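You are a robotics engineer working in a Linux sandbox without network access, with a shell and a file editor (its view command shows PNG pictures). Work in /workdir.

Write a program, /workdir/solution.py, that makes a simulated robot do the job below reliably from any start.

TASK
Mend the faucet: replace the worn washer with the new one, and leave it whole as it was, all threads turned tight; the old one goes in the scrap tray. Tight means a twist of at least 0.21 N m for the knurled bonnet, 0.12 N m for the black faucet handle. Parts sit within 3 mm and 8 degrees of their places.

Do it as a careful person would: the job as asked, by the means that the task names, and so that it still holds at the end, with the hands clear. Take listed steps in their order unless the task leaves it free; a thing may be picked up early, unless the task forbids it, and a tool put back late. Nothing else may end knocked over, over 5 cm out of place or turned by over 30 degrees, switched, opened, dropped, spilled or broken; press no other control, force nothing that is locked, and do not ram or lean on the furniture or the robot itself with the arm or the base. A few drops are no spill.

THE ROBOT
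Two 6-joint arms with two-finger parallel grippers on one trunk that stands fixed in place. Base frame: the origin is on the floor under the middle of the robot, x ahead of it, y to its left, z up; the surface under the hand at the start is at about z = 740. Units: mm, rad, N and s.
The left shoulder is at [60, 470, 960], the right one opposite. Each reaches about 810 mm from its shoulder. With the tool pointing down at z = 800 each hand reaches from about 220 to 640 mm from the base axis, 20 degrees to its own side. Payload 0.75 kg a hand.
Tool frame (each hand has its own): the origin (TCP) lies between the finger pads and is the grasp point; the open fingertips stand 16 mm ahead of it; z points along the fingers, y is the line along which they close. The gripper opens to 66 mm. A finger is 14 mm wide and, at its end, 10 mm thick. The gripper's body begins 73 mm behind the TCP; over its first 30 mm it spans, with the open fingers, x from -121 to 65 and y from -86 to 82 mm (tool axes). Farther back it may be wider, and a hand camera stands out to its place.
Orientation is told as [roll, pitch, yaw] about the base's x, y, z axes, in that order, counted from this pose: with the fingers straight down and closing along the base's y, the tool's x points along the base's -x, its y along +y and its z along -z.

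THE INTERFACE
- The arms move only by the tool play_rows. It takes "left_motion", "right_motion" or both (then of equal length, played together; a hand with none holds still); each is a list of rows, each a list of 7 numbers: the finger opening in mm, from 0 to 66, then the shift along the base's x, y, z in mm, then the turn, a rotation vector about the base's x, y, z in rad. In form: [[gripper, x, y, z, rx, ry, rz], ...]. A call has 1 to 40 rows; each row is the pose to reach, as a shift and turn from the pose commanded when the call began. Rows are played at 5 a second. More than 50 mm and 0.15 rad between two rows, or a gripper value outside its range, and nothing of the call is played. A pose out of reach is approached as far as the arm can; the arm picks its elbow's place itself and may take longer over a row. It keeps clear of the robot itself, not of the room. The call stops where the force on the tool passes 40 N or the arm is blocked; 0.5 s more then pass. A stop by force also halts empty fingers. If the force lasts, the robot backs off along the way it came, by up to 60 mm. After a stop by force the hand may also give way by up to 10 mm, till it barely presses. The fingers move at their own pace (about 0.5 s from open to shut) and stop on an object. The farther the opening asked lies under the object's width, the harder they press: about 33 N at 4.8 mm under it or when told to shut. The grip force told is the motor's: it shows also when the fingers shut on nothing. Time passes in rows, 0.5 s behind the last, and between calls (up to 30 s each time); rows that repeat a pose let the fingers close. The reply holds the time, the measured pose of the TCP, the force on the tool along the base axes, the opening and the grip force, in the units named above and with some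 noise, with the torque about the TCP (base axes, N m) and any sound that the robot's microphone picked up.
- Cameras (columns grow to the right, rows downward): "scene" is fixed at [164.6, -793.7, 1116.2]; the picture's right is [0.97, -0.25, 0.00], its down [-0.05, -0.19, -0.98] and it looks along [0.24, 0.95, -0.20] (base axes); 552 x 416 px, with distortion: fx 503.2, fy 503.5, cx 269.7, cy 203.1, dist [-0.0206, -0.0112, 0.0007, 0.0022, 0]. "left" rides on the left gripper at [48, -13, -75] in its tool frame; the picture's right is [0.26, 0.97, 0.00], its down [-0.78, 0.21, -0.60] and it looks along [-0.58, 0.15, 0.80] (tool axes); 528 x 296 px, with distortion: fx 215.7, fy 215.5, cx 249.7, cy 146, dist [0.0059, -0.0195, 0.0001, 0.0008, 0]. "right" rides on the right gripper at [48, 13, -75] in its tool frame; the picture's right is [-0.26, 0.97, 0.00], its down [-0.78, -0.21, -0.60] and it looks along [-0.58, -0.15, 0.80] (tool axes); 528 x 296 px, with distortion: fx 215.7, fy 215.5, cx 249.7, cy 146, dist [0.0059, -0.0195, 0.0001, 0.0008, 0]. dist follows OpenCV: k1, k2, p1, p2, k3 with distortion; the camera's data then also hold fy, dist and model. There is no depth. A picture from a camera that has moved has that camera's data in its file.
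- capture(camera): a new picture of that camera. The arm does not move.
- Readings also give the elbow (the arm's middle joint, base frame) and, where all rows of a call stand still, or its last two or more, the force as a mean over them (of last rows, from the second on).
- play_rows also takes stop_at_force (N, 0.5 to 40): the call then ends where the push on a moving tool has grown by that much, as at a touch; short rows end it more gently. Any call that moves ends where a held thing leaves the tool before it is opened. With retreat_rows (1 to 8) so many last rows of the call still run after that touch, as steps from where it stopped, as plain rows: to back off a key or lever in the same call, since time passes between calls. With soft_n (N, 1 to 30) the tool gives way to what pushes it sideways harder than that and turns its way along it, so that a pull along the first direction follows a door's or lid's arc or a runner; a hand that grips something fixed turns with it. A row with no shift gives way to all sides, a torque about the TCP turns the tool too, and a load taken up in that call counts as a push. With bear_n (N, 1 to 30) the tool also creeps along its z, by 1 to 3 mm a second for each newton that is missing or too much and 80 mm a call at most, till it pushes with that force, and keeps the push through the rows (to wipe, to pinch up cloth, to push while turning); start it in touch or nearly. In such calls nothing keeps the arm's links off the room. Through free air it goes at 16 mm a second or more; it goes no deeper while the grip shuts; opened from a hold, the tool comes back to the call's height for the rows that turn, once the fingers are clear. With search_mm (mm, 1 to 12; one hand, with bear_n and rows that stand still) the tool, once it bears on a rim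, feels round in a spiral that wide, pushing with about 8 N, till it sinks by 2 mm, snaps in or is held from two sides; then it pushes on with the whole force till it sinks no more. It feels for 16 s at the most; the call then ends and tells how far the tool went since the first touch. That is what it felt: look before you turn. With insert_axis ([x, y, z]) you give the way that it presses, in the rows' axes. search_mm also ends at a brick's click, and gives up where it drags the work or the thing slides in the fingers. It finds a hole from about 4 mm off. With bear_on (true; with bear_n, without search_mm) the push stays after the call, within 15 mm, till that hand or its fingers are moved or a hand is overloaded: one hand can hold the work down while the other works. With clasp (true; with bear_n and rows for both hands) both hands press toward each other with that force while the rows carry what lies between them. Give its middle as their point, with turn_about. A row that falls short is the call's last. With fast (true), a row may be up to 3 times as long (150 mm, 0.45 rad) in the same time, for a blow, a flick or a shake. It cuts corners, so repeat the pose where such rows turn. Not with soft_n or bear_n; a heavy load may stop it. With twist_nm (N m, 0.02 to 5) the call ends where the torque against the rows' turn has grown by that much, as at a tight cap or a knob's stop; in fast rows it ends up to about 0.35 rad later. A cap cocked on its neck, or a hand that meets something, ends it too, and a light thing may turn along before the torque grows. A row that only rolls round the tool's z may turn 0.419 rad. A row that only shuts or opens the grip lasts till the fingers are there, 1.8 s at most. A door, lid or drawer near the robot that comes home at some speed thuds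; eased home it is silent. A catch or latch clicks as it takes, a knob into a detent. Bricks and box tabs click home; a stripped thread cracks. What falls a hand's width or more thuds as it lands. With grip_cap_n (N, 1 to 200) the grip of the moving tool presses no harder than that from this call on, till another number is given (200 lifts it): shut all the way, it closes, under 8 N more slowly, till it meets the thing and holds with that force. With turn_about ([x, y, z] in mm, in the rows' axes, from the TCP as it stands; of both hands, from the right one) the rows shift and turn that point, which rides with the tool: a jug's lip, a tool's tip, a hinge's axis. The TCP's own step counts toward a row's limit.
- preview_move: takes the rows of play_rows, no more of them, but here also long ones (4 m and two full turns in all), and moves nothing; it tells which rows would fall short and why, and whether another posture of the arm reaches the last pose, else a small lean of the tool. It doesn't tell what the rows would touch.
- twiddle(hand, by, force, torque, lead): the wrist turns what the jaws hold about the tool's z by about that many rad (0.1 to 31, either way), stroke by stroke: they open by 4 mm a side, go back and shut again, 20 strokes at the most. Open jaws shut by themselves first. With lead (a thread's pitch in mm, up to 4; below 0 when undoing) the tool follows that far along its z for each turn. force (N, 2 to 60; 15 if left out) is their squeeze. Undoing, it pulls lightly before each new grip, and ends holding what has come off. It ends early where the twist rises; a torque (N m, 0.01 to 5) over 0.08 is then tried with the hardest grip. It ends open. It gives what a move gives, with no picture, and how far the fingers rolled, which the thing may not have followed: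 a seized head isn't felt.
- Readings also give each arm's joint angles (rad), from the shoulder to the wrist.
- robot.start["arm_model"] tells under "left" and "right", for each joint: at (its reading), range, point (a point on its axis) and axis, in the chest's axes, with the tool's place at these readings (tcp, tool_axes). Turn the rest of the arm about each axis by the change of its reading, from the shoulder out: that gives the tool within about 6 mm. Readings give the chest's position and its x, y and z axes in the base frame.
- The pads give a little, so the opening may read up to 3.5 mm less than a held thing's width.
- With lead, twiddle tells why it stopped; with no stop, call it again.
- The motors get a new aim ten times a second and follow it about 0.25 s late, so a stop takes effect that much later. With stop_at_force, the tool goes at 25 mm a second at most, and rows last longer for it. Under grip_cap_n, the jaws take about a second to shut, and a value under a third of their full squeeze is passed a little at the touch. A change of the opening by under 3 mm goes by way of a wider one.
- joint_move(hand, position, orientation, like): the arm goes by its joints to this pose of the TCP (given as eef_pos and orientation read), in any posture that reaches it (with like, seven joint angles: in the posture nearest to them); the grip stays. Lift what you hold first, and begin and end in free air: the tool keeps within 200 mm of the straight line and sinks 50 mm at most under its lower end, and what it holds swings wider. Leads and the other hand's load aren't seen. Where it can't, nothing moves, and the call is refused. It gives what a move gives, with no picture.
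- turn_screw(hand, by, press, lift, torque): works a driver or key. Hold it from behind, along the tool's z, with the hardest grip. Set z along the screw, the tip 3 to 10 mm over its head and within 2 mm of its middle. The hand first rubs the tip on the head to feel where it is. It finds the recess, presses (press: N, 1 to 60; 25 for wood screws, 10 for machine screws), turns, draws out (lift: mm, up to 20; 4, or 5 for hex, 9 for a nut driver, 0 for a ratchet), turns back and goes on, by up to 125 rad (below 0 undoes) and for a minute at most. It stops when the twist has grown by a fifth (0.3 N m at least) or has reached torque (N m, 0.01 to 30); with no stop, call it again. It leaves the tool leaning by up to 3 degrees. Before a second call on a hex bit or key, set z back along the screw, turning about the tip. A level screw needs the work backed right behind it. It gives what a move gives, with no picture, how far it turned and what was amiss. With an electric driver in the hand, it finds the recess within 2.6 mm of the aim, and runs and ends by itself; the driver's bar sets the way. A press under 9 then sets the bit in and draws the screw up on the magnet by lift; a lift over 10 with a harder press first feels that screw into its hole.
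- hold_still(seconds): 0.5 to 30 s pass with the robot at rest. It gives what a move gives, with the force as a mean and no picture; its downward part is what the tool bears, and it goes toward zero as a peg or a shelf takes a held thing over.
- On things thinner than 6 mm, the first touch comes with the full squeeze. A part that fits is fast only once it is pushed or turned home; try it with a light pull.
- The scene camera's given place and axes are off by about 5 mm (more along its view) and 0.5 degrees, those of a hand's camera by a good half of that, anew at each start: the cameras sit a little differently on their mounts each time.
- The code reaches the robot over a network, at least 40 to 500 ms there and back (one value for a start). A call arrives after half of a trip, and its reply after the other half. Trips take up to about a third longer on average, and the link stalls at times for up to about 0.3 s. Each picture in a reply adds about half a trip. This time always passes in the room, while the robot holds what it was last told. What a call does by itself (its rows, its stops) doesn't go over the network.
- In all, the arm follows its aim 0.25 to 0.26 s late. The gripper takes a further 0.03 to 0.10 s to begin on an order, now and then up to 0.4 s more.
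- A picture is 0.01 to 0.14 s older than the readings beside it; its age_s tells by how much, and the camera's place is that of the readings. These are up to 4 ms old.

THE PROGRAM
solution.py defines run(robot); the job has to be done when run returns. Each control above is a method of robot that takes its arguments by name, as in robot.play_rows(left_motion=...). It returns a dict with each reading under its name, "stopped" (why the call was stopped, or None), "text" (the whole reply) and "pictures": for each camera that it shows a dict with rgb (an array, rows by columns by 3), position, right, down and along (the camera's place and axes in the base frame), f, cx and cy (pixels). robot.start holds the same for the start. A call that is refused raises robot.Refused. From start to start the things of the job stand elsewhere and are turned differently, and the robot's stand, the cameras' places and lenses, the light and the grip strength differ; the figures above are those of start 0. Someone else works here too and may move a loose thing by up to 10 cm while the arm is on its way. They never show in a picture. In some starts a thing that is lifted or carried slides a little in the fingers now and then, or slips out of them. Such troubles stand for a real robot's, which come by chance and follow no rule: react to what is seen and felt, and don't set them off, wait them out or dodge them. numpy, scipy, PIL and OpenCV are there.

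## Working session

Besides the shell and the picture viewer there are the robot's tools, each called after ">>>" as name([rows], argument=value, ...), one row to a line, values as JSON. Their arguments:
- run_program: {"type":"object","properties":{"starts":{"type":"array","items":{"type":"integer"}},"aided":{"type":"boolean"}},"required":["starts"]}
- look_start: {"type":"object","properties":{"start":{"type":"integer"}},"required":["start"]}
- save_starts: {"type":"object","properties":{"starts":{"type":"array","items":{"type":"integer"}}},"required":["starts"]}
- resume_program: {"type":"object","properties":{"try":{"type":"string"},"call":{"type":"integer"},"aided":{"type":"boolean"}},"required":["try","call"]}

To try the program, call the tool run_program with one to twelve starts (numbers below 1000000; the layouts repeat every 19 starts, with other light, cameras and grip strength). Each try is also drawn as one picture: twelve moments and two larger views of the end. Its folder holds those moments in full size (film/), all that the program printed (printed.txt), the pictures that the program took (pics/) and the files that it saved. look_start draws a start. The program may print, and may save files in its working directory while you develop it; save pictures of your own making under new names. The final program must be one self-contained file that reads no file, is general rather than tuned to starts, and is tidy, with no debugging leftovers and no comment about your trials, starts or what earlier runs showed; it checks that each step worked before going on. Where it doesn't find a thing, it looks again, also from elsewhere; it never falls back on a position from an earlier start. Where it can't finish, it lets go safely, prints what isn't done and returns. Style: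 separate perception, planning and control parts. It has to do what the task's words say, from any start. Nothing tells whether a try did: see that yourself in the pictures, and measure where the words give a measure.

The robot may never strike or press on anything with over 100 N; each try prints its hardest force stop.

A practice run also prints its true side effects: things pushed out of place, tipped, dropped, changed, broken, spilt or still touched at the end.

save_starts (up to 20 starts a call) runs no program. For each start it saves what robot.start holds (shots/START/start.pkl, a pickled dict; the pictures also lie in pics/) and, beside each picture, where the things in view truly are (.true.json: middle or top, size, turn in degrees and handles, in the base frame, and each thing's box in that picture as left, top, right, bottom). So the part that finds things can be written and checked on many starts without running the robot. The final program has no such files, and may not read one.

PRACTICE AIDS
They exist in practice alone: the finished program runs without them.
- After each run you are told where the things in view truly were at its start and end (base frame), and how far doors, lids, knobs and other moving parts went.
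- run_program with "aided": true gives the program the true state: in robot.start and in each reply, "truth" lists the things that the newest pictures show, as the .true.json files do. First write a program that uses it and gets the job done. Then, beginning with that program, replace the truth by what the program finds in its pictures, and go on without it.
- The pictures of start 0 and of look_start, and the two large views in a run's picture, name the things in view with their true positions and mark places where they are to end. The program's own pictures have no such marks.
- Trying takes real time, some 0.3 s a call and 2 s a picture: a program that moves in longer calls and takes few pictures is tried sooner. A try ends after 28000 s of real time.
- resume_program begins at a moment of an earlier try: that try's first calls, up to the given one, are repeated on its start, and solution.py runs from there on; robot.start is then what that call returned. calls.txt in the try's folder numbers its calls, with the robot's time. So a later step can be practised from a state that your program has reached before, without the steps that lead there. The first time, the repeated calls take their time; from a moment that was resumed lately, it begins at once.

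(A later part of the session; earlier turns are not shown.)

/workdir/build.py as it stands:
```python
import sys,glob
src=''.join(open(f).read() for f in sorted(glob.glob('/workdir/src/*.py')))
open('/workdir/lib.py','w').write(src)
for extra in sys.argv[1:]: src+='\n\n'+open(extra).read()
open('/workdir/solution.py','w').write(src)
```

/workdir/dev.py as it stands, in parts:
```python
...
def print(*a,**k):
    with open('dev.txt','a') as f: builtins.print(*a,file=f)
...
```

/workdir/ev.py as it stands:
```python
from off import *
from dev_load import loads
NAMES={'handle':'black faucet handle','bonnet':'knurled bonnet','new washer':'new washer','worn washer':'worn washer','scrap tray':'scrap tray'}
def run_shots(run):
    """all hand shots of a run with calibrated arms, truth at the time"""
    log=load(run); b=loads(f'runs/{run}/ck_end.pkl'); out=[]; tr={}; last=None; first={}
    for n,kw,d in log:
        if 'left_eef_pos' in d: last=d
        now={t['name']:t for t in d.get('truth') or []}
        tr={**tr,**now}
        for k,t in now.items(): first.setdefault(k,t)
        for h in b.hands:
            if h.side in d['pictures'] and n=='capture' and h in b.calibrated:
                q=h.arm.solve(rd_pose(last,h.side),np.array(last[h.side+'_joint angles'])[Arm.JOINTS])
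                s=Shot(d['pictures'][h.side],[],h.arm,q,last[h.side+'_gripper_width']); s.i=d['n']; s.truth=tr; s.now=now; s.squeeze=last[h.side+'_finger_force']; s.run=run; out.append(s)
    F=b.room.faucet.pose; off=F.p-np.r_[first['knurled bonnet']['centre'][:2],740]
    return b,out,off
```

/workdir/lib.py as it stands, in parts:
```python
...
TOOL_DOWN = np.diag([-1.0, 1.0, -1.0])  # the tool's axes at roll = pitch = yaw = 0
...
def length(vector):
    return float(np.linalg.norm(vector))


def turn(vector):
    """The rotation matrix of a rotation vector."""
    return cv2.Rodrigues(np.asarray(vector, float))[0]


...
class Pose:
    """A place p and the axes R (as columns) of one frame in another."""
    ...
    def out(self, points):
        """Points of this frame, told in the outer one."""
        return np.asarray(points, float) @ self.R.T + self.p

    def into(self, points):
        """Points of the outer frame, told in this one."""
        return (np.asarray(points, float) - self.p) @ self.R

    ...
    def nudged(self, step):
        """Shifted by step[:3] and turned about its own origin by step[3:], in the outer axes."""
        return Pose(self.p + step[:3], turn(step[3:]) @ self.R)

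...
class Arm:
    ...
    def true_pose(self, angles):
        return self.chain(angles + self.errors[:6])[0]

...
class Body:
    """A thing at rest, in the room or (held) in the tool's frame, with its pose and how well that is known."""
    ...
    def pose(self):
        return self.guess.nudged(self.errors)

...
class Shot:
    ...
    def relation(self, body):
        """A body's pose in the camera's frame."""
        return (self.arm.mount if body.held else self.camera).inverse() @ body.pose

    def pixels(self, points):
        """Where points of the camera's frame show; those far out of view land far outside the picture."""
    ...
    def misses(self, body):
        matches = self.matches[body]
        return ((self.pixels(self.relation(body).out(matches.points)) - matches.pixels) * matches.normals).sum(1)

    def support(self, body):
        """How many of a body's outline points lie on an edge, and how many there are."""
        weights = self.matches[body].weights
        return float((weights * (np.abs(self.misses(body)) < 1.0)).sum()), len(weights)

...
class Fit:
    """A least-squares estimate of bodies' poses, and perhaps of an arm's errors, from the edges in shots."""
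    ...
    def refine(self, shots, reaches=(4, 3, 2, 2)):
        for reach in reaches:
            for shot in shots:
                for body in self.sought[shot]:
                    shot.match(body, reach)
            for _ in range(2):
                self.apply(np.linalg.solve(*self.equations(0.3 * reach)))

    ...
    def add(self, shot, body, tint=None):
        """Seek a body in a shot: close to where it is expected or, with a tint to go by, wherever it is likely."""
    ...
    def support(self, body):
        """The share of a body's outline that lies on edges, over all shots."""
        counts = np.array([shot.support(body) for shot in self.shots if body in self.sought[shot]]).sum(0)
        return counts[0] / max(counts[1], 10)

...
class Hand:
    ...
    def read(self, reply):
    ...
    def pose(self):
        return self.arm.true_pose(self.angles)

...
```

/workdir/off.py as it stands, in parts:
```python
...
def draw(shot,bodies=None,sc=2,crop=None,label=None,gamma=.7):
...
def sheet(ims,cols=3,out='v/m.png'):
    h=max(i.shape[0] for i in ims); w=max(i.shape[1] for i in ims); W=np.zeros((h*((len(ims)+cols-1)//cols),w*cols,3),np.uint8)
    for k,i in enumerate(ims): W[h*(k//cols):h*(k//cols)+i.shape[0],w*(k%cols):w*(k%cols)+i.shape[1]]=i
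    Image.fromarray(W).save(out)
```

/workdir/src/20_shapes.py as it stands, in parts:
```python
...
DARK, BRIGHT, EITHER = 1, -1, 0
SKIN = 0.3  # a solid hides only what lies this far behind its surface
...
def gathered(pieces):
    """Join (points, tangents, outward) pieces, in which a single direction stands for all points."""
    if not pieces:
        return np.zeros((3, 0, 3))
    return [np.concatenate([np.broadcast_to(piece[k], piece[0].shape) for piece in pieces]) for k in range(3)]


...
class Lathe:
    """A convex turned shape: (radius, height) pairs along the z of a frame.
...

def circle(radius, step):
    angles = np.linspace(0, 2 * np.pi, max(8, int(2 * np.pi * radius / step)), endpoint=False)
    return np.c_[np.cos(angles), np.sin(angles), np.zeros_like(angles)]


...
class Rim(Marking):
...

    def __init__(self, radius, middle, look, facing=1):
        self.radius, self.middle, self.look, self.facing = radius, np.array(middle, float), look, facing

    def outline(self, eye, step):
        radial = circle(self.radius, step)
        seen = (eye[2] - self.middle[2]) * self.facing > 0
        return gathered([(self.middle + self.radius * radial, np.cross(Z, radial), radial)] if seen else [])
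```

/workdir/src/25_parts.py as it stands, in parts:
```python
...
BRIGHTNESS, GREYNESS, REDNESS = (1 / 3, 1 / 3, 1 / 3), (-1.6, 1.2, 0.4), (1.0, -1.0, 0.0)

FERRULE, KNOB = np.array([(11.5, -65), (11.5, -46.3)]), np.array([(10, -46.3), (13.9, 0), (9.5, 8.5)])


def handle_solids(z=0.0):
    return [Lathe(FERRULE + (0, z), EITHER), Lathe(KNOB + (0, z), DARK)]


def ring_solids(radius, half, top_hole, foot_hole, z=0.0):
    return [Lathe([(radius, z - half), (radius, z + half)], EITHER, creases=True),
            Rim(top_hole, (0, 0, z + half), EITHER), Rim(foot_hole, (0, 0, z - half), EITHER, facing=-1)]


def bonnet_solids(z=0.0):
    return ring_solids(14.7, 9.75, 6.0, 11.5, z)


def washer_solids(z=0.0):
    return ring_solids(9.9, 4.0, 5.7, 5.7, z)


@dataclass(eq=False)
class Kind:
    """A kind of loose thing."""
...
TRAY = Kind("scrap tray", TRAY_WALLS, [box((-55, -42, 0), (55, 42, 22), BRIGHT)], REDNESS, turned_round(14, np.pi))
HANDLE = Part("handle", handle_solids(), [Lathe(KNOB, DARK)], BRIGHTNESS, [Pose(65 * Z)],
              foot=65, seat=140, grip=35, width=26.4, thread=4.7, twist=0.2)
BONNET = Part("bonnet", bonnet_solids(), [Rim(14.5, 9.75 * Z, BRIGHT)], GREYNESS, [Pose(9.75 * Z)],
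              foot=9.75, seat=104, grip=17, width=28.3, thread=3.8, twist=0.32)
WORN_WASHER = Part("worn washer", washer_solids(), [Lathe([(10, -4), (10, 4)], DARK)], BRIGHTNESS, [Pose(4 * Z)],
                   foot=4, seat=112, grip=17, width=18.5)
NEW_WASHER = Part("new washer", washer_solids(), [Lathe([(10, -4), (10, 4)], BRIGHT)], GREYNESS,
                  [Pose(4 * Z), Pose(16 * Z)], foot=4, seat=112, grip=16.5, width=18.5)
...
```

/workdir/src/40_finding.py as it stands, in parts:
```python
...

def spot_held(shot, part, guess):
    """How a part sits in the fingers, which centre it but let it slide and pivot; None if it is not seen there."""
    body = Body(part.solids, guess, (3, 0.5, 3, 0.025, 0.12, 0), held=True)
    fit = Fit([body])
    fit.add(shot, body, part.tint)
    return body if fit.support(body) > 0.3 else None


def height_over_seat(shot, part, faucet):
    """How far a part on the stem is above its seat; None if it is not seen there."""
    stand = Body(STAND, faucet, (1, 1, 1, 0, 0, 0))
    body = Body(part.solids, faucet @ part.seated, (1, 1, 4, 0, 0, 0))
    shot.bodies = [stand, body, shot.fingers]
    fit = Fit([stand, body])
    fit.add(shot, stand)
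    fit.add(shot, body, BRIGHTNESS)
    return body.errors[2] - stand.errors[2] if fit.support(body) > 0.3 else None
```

View /workdir/v/m.png

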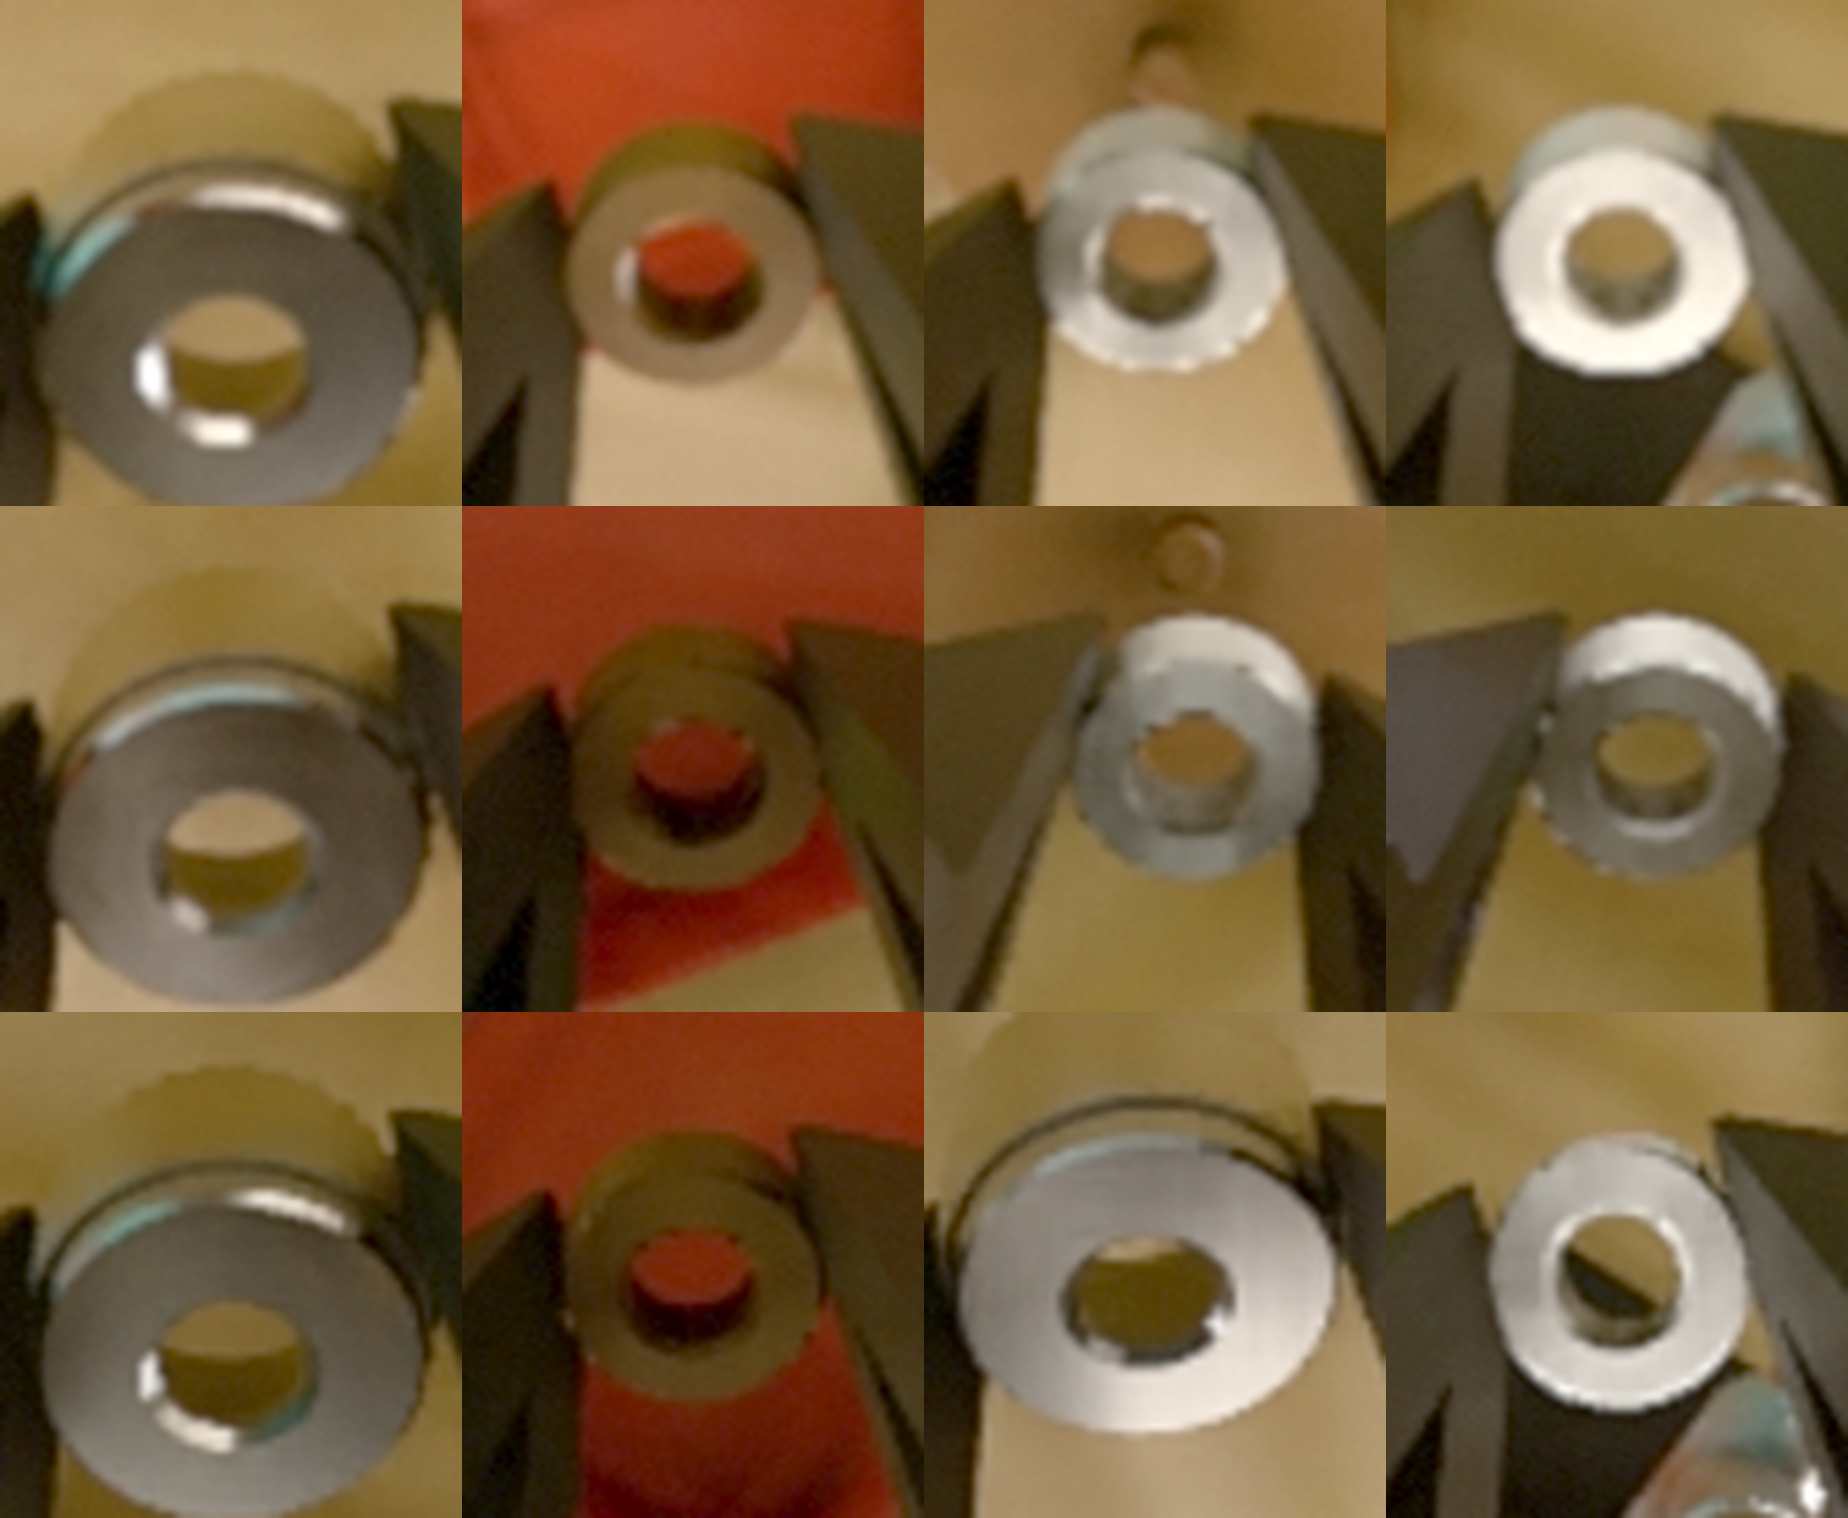

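```bash
cd /workdir; python - <<'EOF'
p='src/20_shapes.py'; s=open(p).read()
s=s.replace('''def circle(radius, step):''','''class Ring(Lathe):
    """A turned shape with a hole through it, which is narrowest at two (radius, height) rims."""

    def __init__(self, profile, rims, frame):
        super().__init__(profile, EITHER, frame, creases=True)
        self.rims = rims

    def hides(self, eye, points):
        start, ends = self.frame.into(eye), self.frame.into(points)
        through = np.ones(len(points), bool)
        for radius, height in self.rims:
            along = np.clip((height - start[2]) / (ends[:, 2:] - start[2] + 1e-9), 0, 1)
            through &= np.linalg.norm((start + along * (ends - start))[:, :2], axis=1) < radius + SKIN
        return super().hides(eye, points) & ~through

    def outline(self, eye, step):
        rims = [(circle(radius, step) @ self.frame.R.T, radius, self.frame.out(height * Z)) for radius, height in self.rims]
        return gathered([super().outline(eye, step)] +
                        [(middle + radius * radial, np.cross(self.frame.R[:, 2], radial), -radial)
                         for radial, radius, middle in rims])


def circle(radius, step):''')
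s=s.replace('''    def __init__(self, radius, middle, look, facing=1):
        self.radius, self.middle, self.look, self.facing = radius, np.array(middle, float), look, facing
''','''    def __init__(self, radius, middle, look):
        self.radius, self.middle, self.look = radius, np.array(middle, float), look
''').replace('''        seen = (eye[2] - self.middle[2]) * self.facing > 0
        return gathered([(self.middle + self.radius * radial, np.cross(Z, radial), radial)] if seen else [])''',
'''        return gathered([(self.middle + self.radius * radial, np.cross(Z, radial), radial)] * int(eye[2] > self.middle[2]))''')
open(p,'w').write(s)
p='src/25_parts.py'; s=open(p).read()
a=s.index('def ring_solids'); b=s.index('@dataclass(eq=False)\nclass Kind')
s=s[:a]+'''def bonnet_solids(z=0.0):
    return [Ring([(14.7, -9.75), (14.9, 6.5), (14.0, 9.75)], [(11.5, -9.75), (5.0, 8.75)], Pose(z * Z))]


def washer_solids():
    return [Ring([(9.9, -4), (9.9, 4)], [(4.6, -2.9), (4.6, 2.9)], Pose())]


'''+s[b:]
s=s.replace("return [Lathe(FERRULE + (0, z), EITHER), Lathe(KNOB + (0, z), DARK)]","return [Lathe(FERRULE + (0, z), EITHER), Lathe(KNOB + (0, z), EITHER)]")
open(p,'w').write(s)
EOF
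python build.py
cat > held.py <<'EOF'
from ev import *
KINDS=(HANDLE,BONNET,WORN_WASHER,NEW_WASHER)
def held_cases(runs):
    cases=[]
    for run in runs:
        b,S,off=run_shots(run)
        for s in S:
            if s.squeeze>20 and s.opening>10:
                P=s.arm.true_pose(s.angles)
                for k in KINDS:
                    t=s.now.get(NAMES[k.name])
                    if t and length(t['centre']+off-P.p)<25 and abs(s.opening-k.width)<3:
                        s.bodies=[b.room.faucet,s.fingers]; cases.append((s,k,t,off))
    return cases
EOF
cat > t21.py <<'EOF'
from held import *
from scipy.optimize import least_squares
cases=held_cases([f'012_start{st}' for st in (0,1,2,5,9,11)])
def mk(name,v):
    if name=='w': return [Ring([(v[0],-4),(v[1],4)],[(v[2],v[3]),(v[4],v[5])],Pose())]
    if name=='b': return [Ring([(v[0],-9.75),(v[1],v[2]),(v[3],9.75)],[(v[4],-9.75),(v[5],v[6])],Pose())]
    if name=='h': return [Lathe([(v[0],-65),(v[1],v[2])],EITHER),Lathe([(v[3],v[2]),(v[4],0),(v[5],v[6]),(v[7],v[8])],EITHER)]
V={'w':[9.9,9.9,4.6,-2.9,4.6,2.9],'b':[14.7,14.9,6.5,14,11.5,5,8.75],'h':[11.5,11.5,-46.3,10,13.9,12.5,4.5,8,8.5]}
for name,ks in (('w',(WORN_WASHER,NEW_WASHER)),('b',(BONNET,)),('h',(HANDLE,))):
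    cs=[c for c in cases if c[1] in ks and not (c[0].run=='012_start5' and c[1] in(NEW_WASHER,BONNET)) and not (c[0].run=='012_start11' and c[0].i in(147,151,155,157))]
    v=np.array(V[name],float); v0=v.copy(); poses=[]
    for s,k,t,off in cs:
        best=None
        for dz in (-4,-2,0,2):
          for dx in (-2,0,2):
            body=Body(mk(name,v),Pose((dx,0,k.grip-k.foot+dz),TOOL_DOWN),(3,.5,3,.01,.012,0),held=True); f=Fit([body]); f.add(s,body)
            if best is None or f.support(body)>best[0]: best=(f.support(body),body.pose)
        poses.append(best[1])
    def score(v):
        tot=0;out=[]
        for (s,k,t,off),P in zip(cs,poses):
            body=Body(mk(name,v),Pose(P.p,TOOL_DOWN),(3,.5,3,.01,.012,0),held=True); f=Fit([body]); f.shots=[s]; f.sought[s]=[body]; f.refine([s],(2,2))
            m=s.matches[body]; tot+=(m.weights*np.exp(-.5*(s.misses(body)/.6)**2)).mean(); out.append(body.pose); s.matches={}
        return tot/len(cs),out
    cur,poses=score(v); print(name,len(cs),cur)
    for step in (.4,.2,.1):
        for j in range(len(v)):
            for sg in (1,-1):
                while True:
                    w=v.copy(); w[j]+=sg*step; sc,o=score(w)
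                    if sc>cur+.002 and abs(w[j]-v0[j])<2.5: cur,v,poses=sc,w,o
                    else: break
        print(name,v,cur)
    for (s,k,t,off),P in zip(cs,poses):
        T=s.arm.true_pose(s.angles); print(s.run,s.i,P.p,np.degrees(P.R[:2,2]),'err',T.R.T@((T@P).out((0,0,-28 if k is HANDLE else 0))-off-t['centre']),t['tilt'],round(180-np.degrees(T.tilt)))
EOF
OMP_NUM_THREADS=1 python t21.py
```

```text
w 10 0.5561467261821598
w [10.3  9.5  4.2 -2.1  5.   2.9] 0.670991443120819
w [ 9.9  9.5  4.4 -2.3  5.   2.9] 0.7708575068654971
w [ 9.9  9.5  4.4 -2.3  5.   2.9] 0.7708575068654971
012_start2 141 [1.54 0.24 9.67] [-0.06  0.12] err [ 0.01  0.63 -2.78] 0 0
012_start2 183 [-0.12  3.24 15.65] [ 0.03 -0.09] err [6.29 1.51 6.27] 0 0
012_start2 185 [-0.23  3.27 15.84] [-0.11  0.  ] err [-3.66 -4.02  5.71] 18 17
012_start5 136 [1.68 0.1  8.77] [0.04 0.01] err [ 1.13  2.39 -2.88] 1 1
012_start9 155 [2.1  0.08 8.51] [0.12 0.09] err [ 4.54 -1.02 -3.46] 12 12
012_start11 149 [ 1.12 -0.05 10.3 ] [0.42 0.08] err [ 1.2   0.01 -1.68] 0 0
012_start11 153 [ 1.1  -0.04 10.33] [0.48 0.13] err [ 1.55 -0.13 -1.18] 1 0
012_start11 159 [1.7  0.27 8.66] [-0.08 -0.01] err [ 2.36  0.57 -3.22] 1 0
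012_start11 178 [ 1.37  0.53 11.94] [-0.16  0.06] err [ 1.45  0.03 -4.52] 0 0
012_start11 180 [ 1.68  0.52 11.36] [ 0.11 -0.05] err [ 1.99  0.01 -4.04] 20 20
b 3 0.5393881689870678
b [15.1  14.9   6.9  14.   11.5   5.4   9.15] 0.6242833276249486
b [15.1  14.9   6.9  14.   11.5   5.4   9.35] 0.6271217041749965
b [15.3  14.9   6.9  14.1  11.6   5.4   9.35] 0.6410619151124769
012_start2 119 [-1.31 -0.42  9.65] [0.87 0.59] err [-2.16 -1.35  2.36] 1 0
012_start9 131 [-0.28 -0.49  8.16] [0.27 0.31] err [-3.11 -3.54  1.27] 0 0
012_start11 125 [-1.35 -0.6   8.4 ] [0.85 0.48] err [-1.01 -0.17  2.27] 1 1
h 6 0.4905842438041414
h [ 10.3  11.1 -46.3  10.   13.5  12.5   4.9   8.    8.5] 0.6121707666437033
h [ 10.5  10.9 -46.3  10.   13.5  12.5   4.9   8.    8.5] 0.6214501842548834
h [ 10.6  10.9 -46.3  10.   13.5  12.4   4.9   8.    8.5] 0.6277728395348637
012_start0 73 [  3.53   0.51 -34.68] [-0.13  0.19] err [ 5.16  1.68 -4.54] 1 0
012_start1 70 [  3.5   -0.63 -34.06] [ 0.63 -0.08] err [ 4.22 -1.66 -6.5 ] 0 0
012_start2 74 [  3.1    0.35 -36.3 ] [0.41 0.26] err [ 2.09  0.75 -3.31] 1 0
012_start5 71 [  2.39   0.44 -32.75] [-0.26  0.8 ] err [-0.06  1.24 -3.48] 3 1
012_start9 86 [  3.05   0.36 -33.05] [0.33 0.18] err [ 5.43 -0.34 -3.29] 1 0
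012_start11 72 [  3.26   0.46 -32.5 ] [ 0.47 -0.03] err [ 2.75  0.18 -3.79] 1 0
```

```bash
cd /workdir; grep -a "calibrate ->" runs/012_*/dev.txt | cut -c1-200; python - <<'EOF'
s=open('t21.py').read()
s=s.replace("body=Body(mk(name,v),Pose((dx,0,k.grip-k.foot+dz),TOOL_DOWN),(3,.5,3,.01,.012,0),held=True)","body=Body(mk(name,v),Pose((dx,0,s.z),TOOL_DOWN),(3,.5,.02,.01,.012,0),held=True)")
s=s.replace("Pose(P.p,TOOL_DOWN),(3,.5,3,","Pose(P.p,TOOL_DOWN),(3,.5,.02,")
s=s.replace("for dz in (-4,-2,0,2):","for dz in (0,):").replace("for dx in (-2,0,2):","for dx in (-3,-2,-1,0,1,2,3):")
s=s.replace("        best=None\n","        best=None; s.z=s.arm.true_pose(s.angles).into(t['centre']+off)[2]-(28 if k is HANDLE else 0)\n")
s=s.replace("and not (c[0].run=='012_start11'","and not (c[0].run=='012_start2' and c[1] is NEW_WASHER) and not (c[0].run=='012_start11'")
s=s.replace("V={'w':[9.9,9.9,4.6,-2.9,4.6,2.9],'b':[14.7,14.9,6.5,14,11.5,5,8.75],'h':[11.5,11.5,-46.3,10,13.9,12.5,4.5,8,8.5]}","V={'w':[9.9,9.9,4.6,-2.4,5,2.9],'b':[14.8,14.6,6.9,13.8,11.4,5.3,9.3],'h':[11,11.3,-46.3,10.3,14,12.9,4.9,8.3,8.5]}").replace("(.4,.2,.1)","(.3,.15)")
open('t21.py','w').write(s)
EOF
OMP_NUM_THREADS=1 python t21.py
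```

```text
runs/012_start0/dev.txt: #21  calibrate -> None [386.3   -2.06 739.35] [-0.42  0.1   0.2   4.    1.15 -2.46] [-0.39 -0.58 -1.57] sup 0.72
runs/012_start1/dev.txt: #22  calibrate -> None [386.93  33.28 741.24] [-0.36 -0.5   0.75  3.52  1.22  1.84] [ 2.54 -2.15 -3.19] sup 0.71
runs/012_start11/dev.txt: #26  calibrate -> None [ 450.68 -110.73  739.96] [ 0.02  0.21 -0.12 -0.28 -0.01 -3.19] [-3.89  0.96 -0.06] sup 0.71
runs/012_start2/dev.txt: #26  calibrate -> None [397.29 -64.07 739.65] [-0.24  0.22 -0.09 -1.2   1.88 -1.86] [-2.38 -3.26  1.54] sup 0.74
runs/012_start2/dev.txt: #168  calibrate -> None [397.29 -64.07 739.65] [ 1.23  0.58  0.07 -3.41  1.22  0.41] [-3.7   2.86  4.46] sup 0.75
runs/012_start5/dev.txt: #26  calibrate -> None [ 397.64 -114.81  739.74] [-0.04  0.38 -0.36 -1.68  2.18 -1.77] [-5.34 -1.44  3.87] sup 0.75
runs/012_start9/dev.txt: #21  calibrate -> None [438.77 -50.56 741.57] [-0.54 -0.31 -0.07  4.74  1.61  2.4 ] [-1.78 -2.04  2.58] sup 0.71
runs/012_start9/dev.txt: #178  calibrate -> None [438.77 -50.56 741.57] [-0.84 -0.81  0.96  2.1   1.24  1.77] [-2.68  2.59  2.82] sup 0.75
w 8 0.6619805077944054
w [10.2  9.9  4.6 -2.4  5.   2.9] 0.7463233087952131
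w [10.35  9.9   4.6  -2.55  5.15  2.9 ] 0.7552908772313273
012_start2 141 [-0.02 -0.19 12.45] [-0.16  0.07] err [-1.55  0.2  -0.  ] 0 0
012_start5 136 [ 0.12 -0.29 11.65] [-0.07 -0.02] err [-0.43  2.   -0.  ] 1 1
012_start9 155 [ 0.2  -0.36 11.97] [0.16 0.06] err [ 2.63 -1.46 -0.  ] 12 12
012_start11 149 [ 0.09 -0.23 11.99] [0.05 0.02] err [ 0.18 -0.18  0.01] 0 0
012_start11 153 [ 0.27 -0.07 11.51] [ 0.03 -0.02] err [ 0.72 -0.16  0.01] 1 0
012_start11 159 [ 0.01 -0.25 11.88] [-0.13 -0.01] err [ 0.67  0.05 -0.  ] 1 0
012_start11 178 [-0.87 -0.2  16.45] [0.03 0.09] err [-0.78 -0.7  -0.  ] 0 0
012_start11 180 [-0.34 -0.13 15.39] [ 0.16 -0.03] err [-0.02 -0.63 -0.  ] 20 20
b 3 0.5975417564163376
b [14.8 14.6  6.9 13.8 11.7  5.3  9.3] 0.6103432243510375
b [14.65 14.45  6.9  13.8  11.85  5.3   9.3 ] 0.6263548427783162
012_start2 119 [ 0.29 -0.14  7.31] [0.27 0.48] err [-0.56 -1.07  0.01] 1 0
012_start9 131 [ 0.65 -0.11  6.88] [ 0.15 -0.04] err [-2.19 -3.16 -0.01] 0 0
012_start11 125 [ 0.08 -0.13  6.15] [0.35 0.33] err [0.43 0.3  0.01] 1 1
h 6 0.5181607525206787
h [ 11.   11.3 -46.6  10.3  13.7  12.9   4.9   8.3   8.5] 0.5253020824388511
h [ 11.   11.3 -46.6  10.3  13.7  12.9   4.9   8.3   8.5] 0.5253020824388511
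012_start0 73 [  2.28   0.07 -30.13] [0.87 0.27] err [3.42 1.2  0.  ] 1 0
012_start1 70 [  1.6    0.   -27.57] [ 1.05 -0.06] err [ 2.12 -1.03 -0.01] 0 0
012_start2 74 [  2.05   0.07 -33.  ] [1.12 0.34] err [ 0.68  0.43 -0.01] 1 0
012_start5 71 [  1.95  -0.05 -29.27] [0.21 0.77] err [-0.73  0.76 -0.  ] 3 1
012_start9 86 [  2.     0.05 -29.76] [1.   0.26] err [ 4.06 -0.69 -0.01] 1 0
012_start11 72 [  2.09   0.11 -28.71] [0.97 0.11] err [ 1.33 -0.24 -0.  ] 1 0
```

```bash
cd /workdir; cat > t22.py <<'EOF'
from held import *
cases=[c for c in held_cases([f'012_start{st}' for st in (0,2,11)]) if c[1] is HANDLE]
ims=[]
for s,k,t,off in cases:
    z=s.arm.true_pose(s.angles).into(t['centre']+off)[2]-28
    b=Body([Lathe([(11.2,-65),(11.2,-46.3)],EITHER),Lathe([(10.4,-46.3),(13.9,0),(10.2,9)],EITHER,creases=True)],Pose((0,0,z),TOOL_DOWN),held=True)
    ims.append(draw(s,[b],4,(170,50,330,260),gamma=.5))
sheet(ims,3)
EOF
OMP_NUM_THREADS=1 python t22.py
```

```text
(no output)
```

View /workdir/v/m.png

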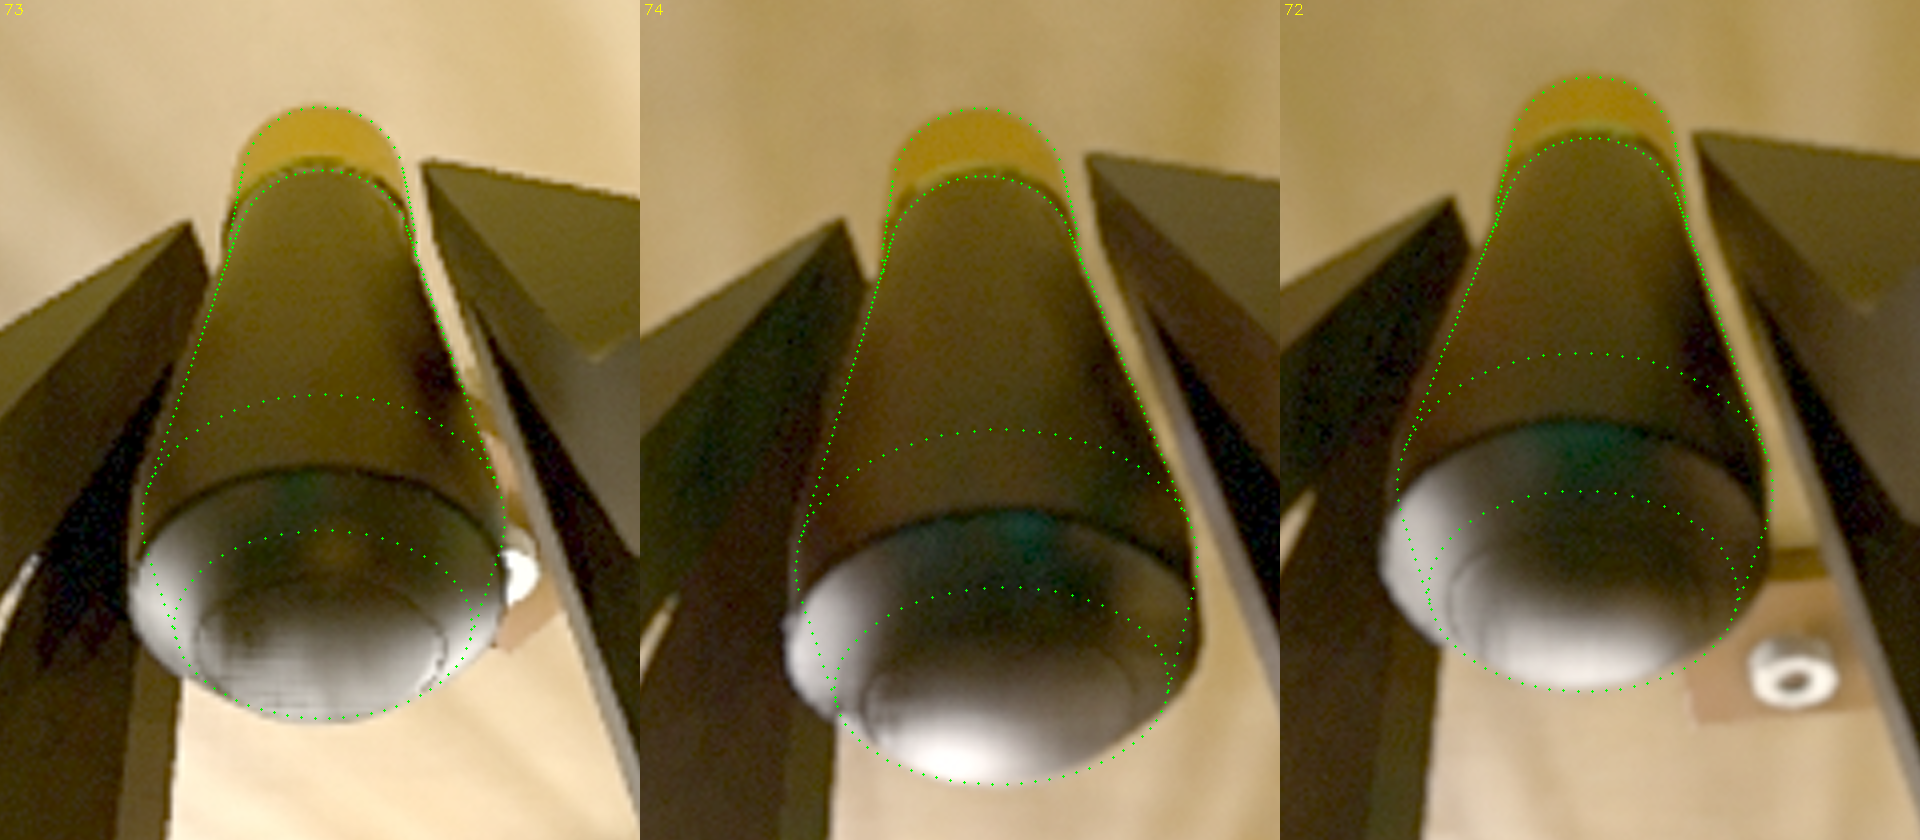

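```bash
cd /workdir; python - <<'EOF'
s=open('t21.py').read()
s=s.replace("(('w',(WORN_WASHER,NEW_WASHER)),('b',(BONNET,)),('h',(HANDLE,)))","(('h',(HANDLE,)),)")
s=s.replace("(v[4],0),(v[5],v[6]),(v[7],v[8])]","(v[4],v[9]),(v[5],v[6]),(v[7],v[8])]").replace("'h':[11,11.3,-46.3,10.3,14,12.9,4.9,8.3,8.5]","'h':[11.2,11.4,-46.8,10.4,13.8,12.3,7.3,8.3,9.5,4]")
s=s.replace("(3,.5,.02,.01,.012,0)","(.3,.5,.7,.01,.004,0)").replace("(-3,-2,-1,0,1,2,3)","(0,)").replace("Pose(P.p,TOOL_DOWN)","Pose((0,0,s.z),TOOL_DOWN)").replace("cur+.002","cur+.001")
open('t23.py','w').write(s)
EOF
OMP_NUM_THREADS=1 python t23.py
```

```text
h 6 0.4118516622482937
h [ 11.2  11.4 -47.4  11.3  14.7  12.3   7.6   8.3   9.5   4.6] 0.48839519074085164
h [ 11.8   11.55 -47.55  10.85  14.85  12.3    7.75   8.3    9.5    4.6 ] 0.5442752850159261
012_start0 73 [  0.1   -0.47 -30.12] [0.07 0.14] err [1.63 0.72 0.02] 1 0
012_start1 70 [ -0.59   0.57 -27.17] [0.22 0.13] err [ 0.34 -0.55  0.39] 0 0
012_start2 74 [ -0.24  -0.43 -32.39] [0.21 0.09] err [-1.16  0.06  0.6 ] 1 0
012_start5 71 [  0.    -0.4  -29.07] [-0.1   0.08] err [-2.53  0.75  0.2 ] 3 1
012_start9 86 [ -0.23  -0.49 -28.99] [ 0.04 -0.01] err [ 2.3  -1.1   0.77] 1 0
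012_start11 72 [ -0.05  -0.58 -27.9 ] [ 0.04 -0.2 ] err [-0.35 -0.78  0.81] 1 0
```

```bash
cd /workdir; sed -i 's/Lathe(\[(11.2,-65),(11.2,-46.3)\],EITHER),Lathe(\[(10.4,-46.3),(13.9,0),(10.2,9)\],EITHER,creases=True)\],Pose((0,0,z)/Lathe([(11.5,-65),(11.5,-47.3)],EITHER),Lathe([(10.6,-47),(14,4.3),(12,7.6),(8,9.4)],EITHER,creases=True)],Pose((0,-.4,z)/' t22.py; OMP_NUM_THREADS=1 python t22.py
```

```text
(no output)
```

View /workdir/v/m.png

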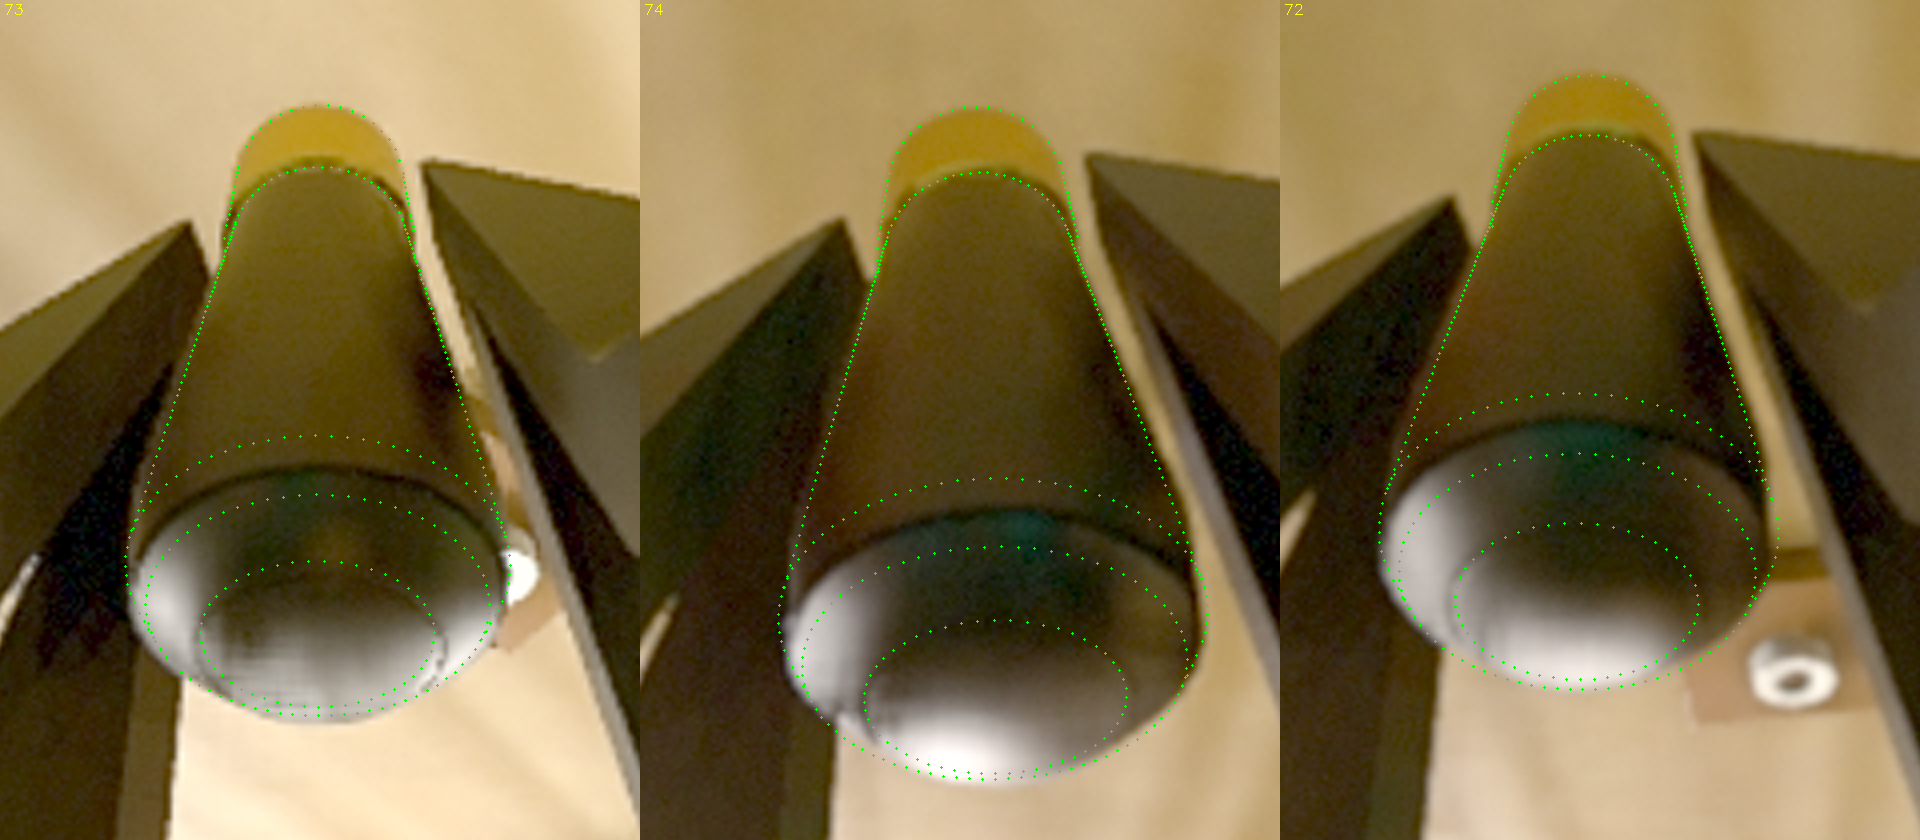

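```bash
cd /workdir; python - <<'EOF'
p='src/25_parts.py'; s=open(p).read()
a=s.index('FERRULE, KNOB'); b=s.index('@dataclass(eq=False)\nclass Kind')
s=s[:a]+'''
def handle_solids(z=0.0):
    frame = Pose(z * Z)
    return [Lathe([(11.5, -68), (11.5, -50.3)], EITHER, frame),  # the brass ferrule
            Lathe([(10.6, -50), (13.8, 0)], DARK, frame, joined=(1,)),
            Lathe([(13.7, -1.5), (13.8, 0), (13, 3.2), (8, 7)], EITHER, frame, joined=(0,))]  # the glossy top


def bonnet_solids(z=0.0):
    return [Ring([(14.65, -9.75), (14.5, 6.9), (13.8, 9.75)], [(11.8, -9.75), (5.3, 9.3)], Pose(z * Z))]


def washer_solids():
    return [Ring([(10.2, -4), (9.9, 4)], [(4.6, -2.5), (5.1, 2.9)], Pose())]


'''+s[b:]
s=s.replace('[Lathe(KNOB, DARK)], BRIGHTNESS, [Pose(65 * Z)],\n              foot=65,','[Lathe([(10.6, -50), (13.8, 0), (10, 6)], DARK)], BRIGHTNESS, [Pose(68 * Z)],\n              foot=68,')
open(p,'w').write(s)
p='src/40_finding.py'; s=open(p).read()
a=s.index('def spot_held'); b=s.index('def height_over_seat')
s=s[:a]+'''def spot_held(shot, part, guess):
    """How a part sits in the fingers, which centre it but let it slide and pivot; None if it is not seen there."""
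    def fitted(spread, pivot=0.0, tint=None):
        body = Body(part.solids, guess, spread, held=True)
        body.errors[4] = pivot
        fit = Fit([body])
        fit.add(shot, body, tint)
        return fit.support(body), body

    support, unmoved = fitted((1, 0.6, 1, 0.015, 0.02, 0))
    trials = [(support + 0.1, unmoved)]
    trials += [fitted((4, 0.6, 4, 0.015, 0.2, 0), pivot, tint)
               for pivot, tint in product((0, -0.25, 0.25), (BRIGHTNESS, GREYNESS))]
    support, body = max(trials, key=lambda trial: trial[0])
    return body if support > 0.35 else None


'''+s[b:]
open(p,'w').write(s)
EOF
python build.py
cat > t18.py <<'EOF'
from held import *
import sys
cases=held_cases(sys.argv[1:] or [f'012_start{st}' for st in (0,1,2,5,9,11)])
ims=[]; rng=np.random.default_rng(1)
for s,k,t,off in cases:
    if s.run=='012_start11' and s.i in(147,151,155,157): continue
    P=s.arm.true_pose(s.angles); guess=Pose((0,0,k.grip-k.foot),TOOL_DOWN)
    if s.run=='012_start5' and k is NEW_WASHER: guess=Pose((0,0,14),turn(-.3*Y)@TOOL_DOWN)
    t0=time.time(); body=spot_held(s,k,guess); t1=time.time()-t0
    if body is None: print(s.run,s.i,k.name,None); continue
    W=P@body.pose; c=W.out((0,0,-31 if k is HANDLE else 0)); su=s.support(body)
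    alt=[]
    for _ in range(4):
        o=spot_held(s,k,guess.nudged(np.r_[rng.normal()*3,0,rng.normal()*3,0,rng.normal()*(.06 if k is HANDLE else .15),0]))
        alt.append(None if o is None else '%.1f/%.0f'%((o.pose.out(-k.foot*Z)-body.pose.out(-k.foot*Z))[0],np.degrees(o.pose.R[0,2]-body.pose.R[0,2])))
    print(s.run[4:],s.i,k.name,body.pose.p.round(1),'tilt',np.degrees(body.pose.R[:2,2]).round(1),'w %.0f true %d'%(np.degrees(W.tilt),t['tilt']),'err',(P.R.T@(c-off-t['centre'])).round(1),'sup %.2f %.1fs'%(su[0]/su[1],t1),'U' if body.spread[0]<2 else 'M',*alt)
    c=s.pixels(s.relation(body).p).astype(int); r=40 if k is not HANDLE else 80
    im=draw(s,[body],4 if k is not HANDLE else 2,(c[0]-r,max(0,c[1]-r-(50 if k is HANDLE else 5)),c[0]+r,c[1]+r-(45 if k is HANDLE else 0))); ims.append(im)
sheet(ims,6)
EOF
OMP_NUM_THREADS=1 python t18.py
```

```text
start0 73 handle [  1.3   0.1 -34.7] tilt [0.2 0.4] w 1 true 1 err [ 2.8  1.2 -1.6] sup 0.71 2.3s U -1.4/2 -1.6/2 -0.1/-1 -0.1/1
start1 70 handle [  0.8  -0.  -33.8] tilt [ 0.2 -0.1] w 0 true 0 err [ 1.7 -1.  -3.3] sup 0.75 2.7s U -0.0/0 -0.0/0 -0.0/0 -0.0/0
start2 74 handle [  1.6   0.1 -33.6] tilt [2.  0.6] w 2 true 1 err [-0.3  0.3  2.3] sup 0.63 2.5s U 0.9/-1 -0.1/-1 1.0/-1 1.0/-1
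start2 119 bonnet [-0.  -0.2  7.7] tilt [0.5 0.8] w 1 true 1 err [-0.9 -1.1  0.4] sup 0.68 1.9s U -1.2/-2 -0.8/-3 -0.5/-3 -0.2/0
start2 141 worn washer [ 0.1 -0.2 12.3] tilt [-0.5  0.1] w 0 true 0 err [-1.4  0.2 -0.1] sup 0.88 1.4s U 0.4/-1 -1.2/4 1.5/-6 0.4/2
start2 183 new washer [ 1.   2.4 14.1] tilt [23.9 -0.1] w 25 true 0 err [7.4 0.7 4.7] sup 0.62 1.5s M -0.0/-0 -0.2/2 -1.1/8 -0.0/-0
start2 185 new washer [-0.4  2.9 15.9] tilt [-2.2 -0.2] w 20 true 18 err [-3.9 -4.4  5.7] sup 0.75 1.1s M -0.2/0 0.0/0 -0.1/0 -0.3/28
start5 71 handle [  0.7   0.2 -33.2] tilt [-1.3  1.9] w 3 true 3 err [-1.2  0.3 -1. ] sup 0.73 2.8s M -0.0/0 0.2/-0 -0.0/0 -0.1/0
start5 116 bonnet [ 4.2 -0.7 13.1] tilt [-11.8  -1.2] w 11 true 11 err [-1.1 -0.6 -0.4] sup 0.64 2.2s M -1.0/-1 0.0/0 0.0/-0 0.0/0
start5 136 worn washer [ 0.1 -0.4 12. ] tilt [0.5 0. ] w 0 true 1 err [-0.4  1.9  0.4] sup 0.80 1.4s U -0.1/4 0.8/-6 -0.4/5 1.1/-5
start5 155 new washer [-0.3 -0.2 12.7] tilt [17.4 -0.1] w 1 true 0 err [ 0.9 -1.2 -2.9] sup 0.85 1.3s U 0.3/5 0.2/5 0.2/6 -0.0/-4
start5 157 new washer [-0.9  0.  13.1] tilt [16.4 -0.2] w 0 true 1 err [ 0.2  0.4 -2.2] sup 0.87 1.4s U -0.3/1 -1.7/9 -1.0/9 0.1/-1
start5 161 new washer [-0.4 -0.  12.5] tilt [16.6 -0. ] w 2 true 2 err [-0.1  0.  -2.3] sup 0.80 0.9s U 0.4/3 0.1/10 0.0/10 0.4/7
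start9 86 handle [  0.9   0.  -33.2] tilt [0.2 0.3] w 1 true 1 err [ 3.3 -0.7 -0.4] sup 0.80 1.7s U -0.0/0 -0.0/0 0.1/-1 -0.0/0
start9 131 bonnet [ 0.2 -0.1  7.2] tilt [-1.1  1. ] w 2 true 0 err [-2.6 -3.1  0.4] sup 0.69 1.9s U -1.0/0 0.2/-1 0.5/1 -0.7/-1
start9 155 worn washer [ 0.4 -0.3 11.7] tilt [0.1 0. ] w 12 true 12 err [ 2.8 -1.4 -0.3] sup 0.85 0.8s U -0.3/7 0.3/-0 0.2/0 0.3/-1
start11 72 handle [  1.4  -0.  -32.6] tilt [ 0.6 -0. ] w 1 true 1 err [ 0.8 -0.3 -0.9] sup 0.73 2.6s U -0.0/0 -0.0/0 -0.0/0 -0.0/0
start11 125 bonnet [-0.2 -0.2  6.6] tilt [0.5 0.5] w 1 true 1 err [0.2 0.2 0.5] sup 0.72 1.8s U -16.1/31 -9.7/22 0.1/0 -15.9/30
start11 149 worn washer [-0.3 -0.4 13. ] tilt [0.  0.1] w 0 true 0 err [-0.2 -0.4  1. ] sup 0.93 1.0s U -0.2/1 -0.0/-0 -0.5/4 -0.0/0
start11 153 worn washer [-0.3 -0.4 13.1] tilt [0.2 0.1] w 0 true 1 err [ 0.1 -0.5  1.6] sup 0.94 1.0s U 0.6/21 0.4/17 -0.1/12 -0.1/0
start11 159 worn washer [ 0.1 -0.2 11.8] tilt [-0.4  0. ] w 1 true 1 err [ 0.8  0.1 -0.1] sup 0.88 1.0s U 0.2/-1 0.5/23 -0.2/8 0.1/0
start11 178 new washer [ 0.3  0.2 14. ] tilt [-0.9  0. ] w 1 true 0 err [ 0.4 -0.3 -2.5] sup 0.79 1.6s U 1.0/-4 -0.1/-1 0.1/8 0.7/22
start11 180 new washer [ 0.4  0.2 13.8] tilt [-0.5 -0.1] w 20 true 20 err [ 0.7 -0.3 -1.6] sup 0.87 1.5s U -0.1/-0 -1.2/7 -0.1/27 -0.1/28
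```

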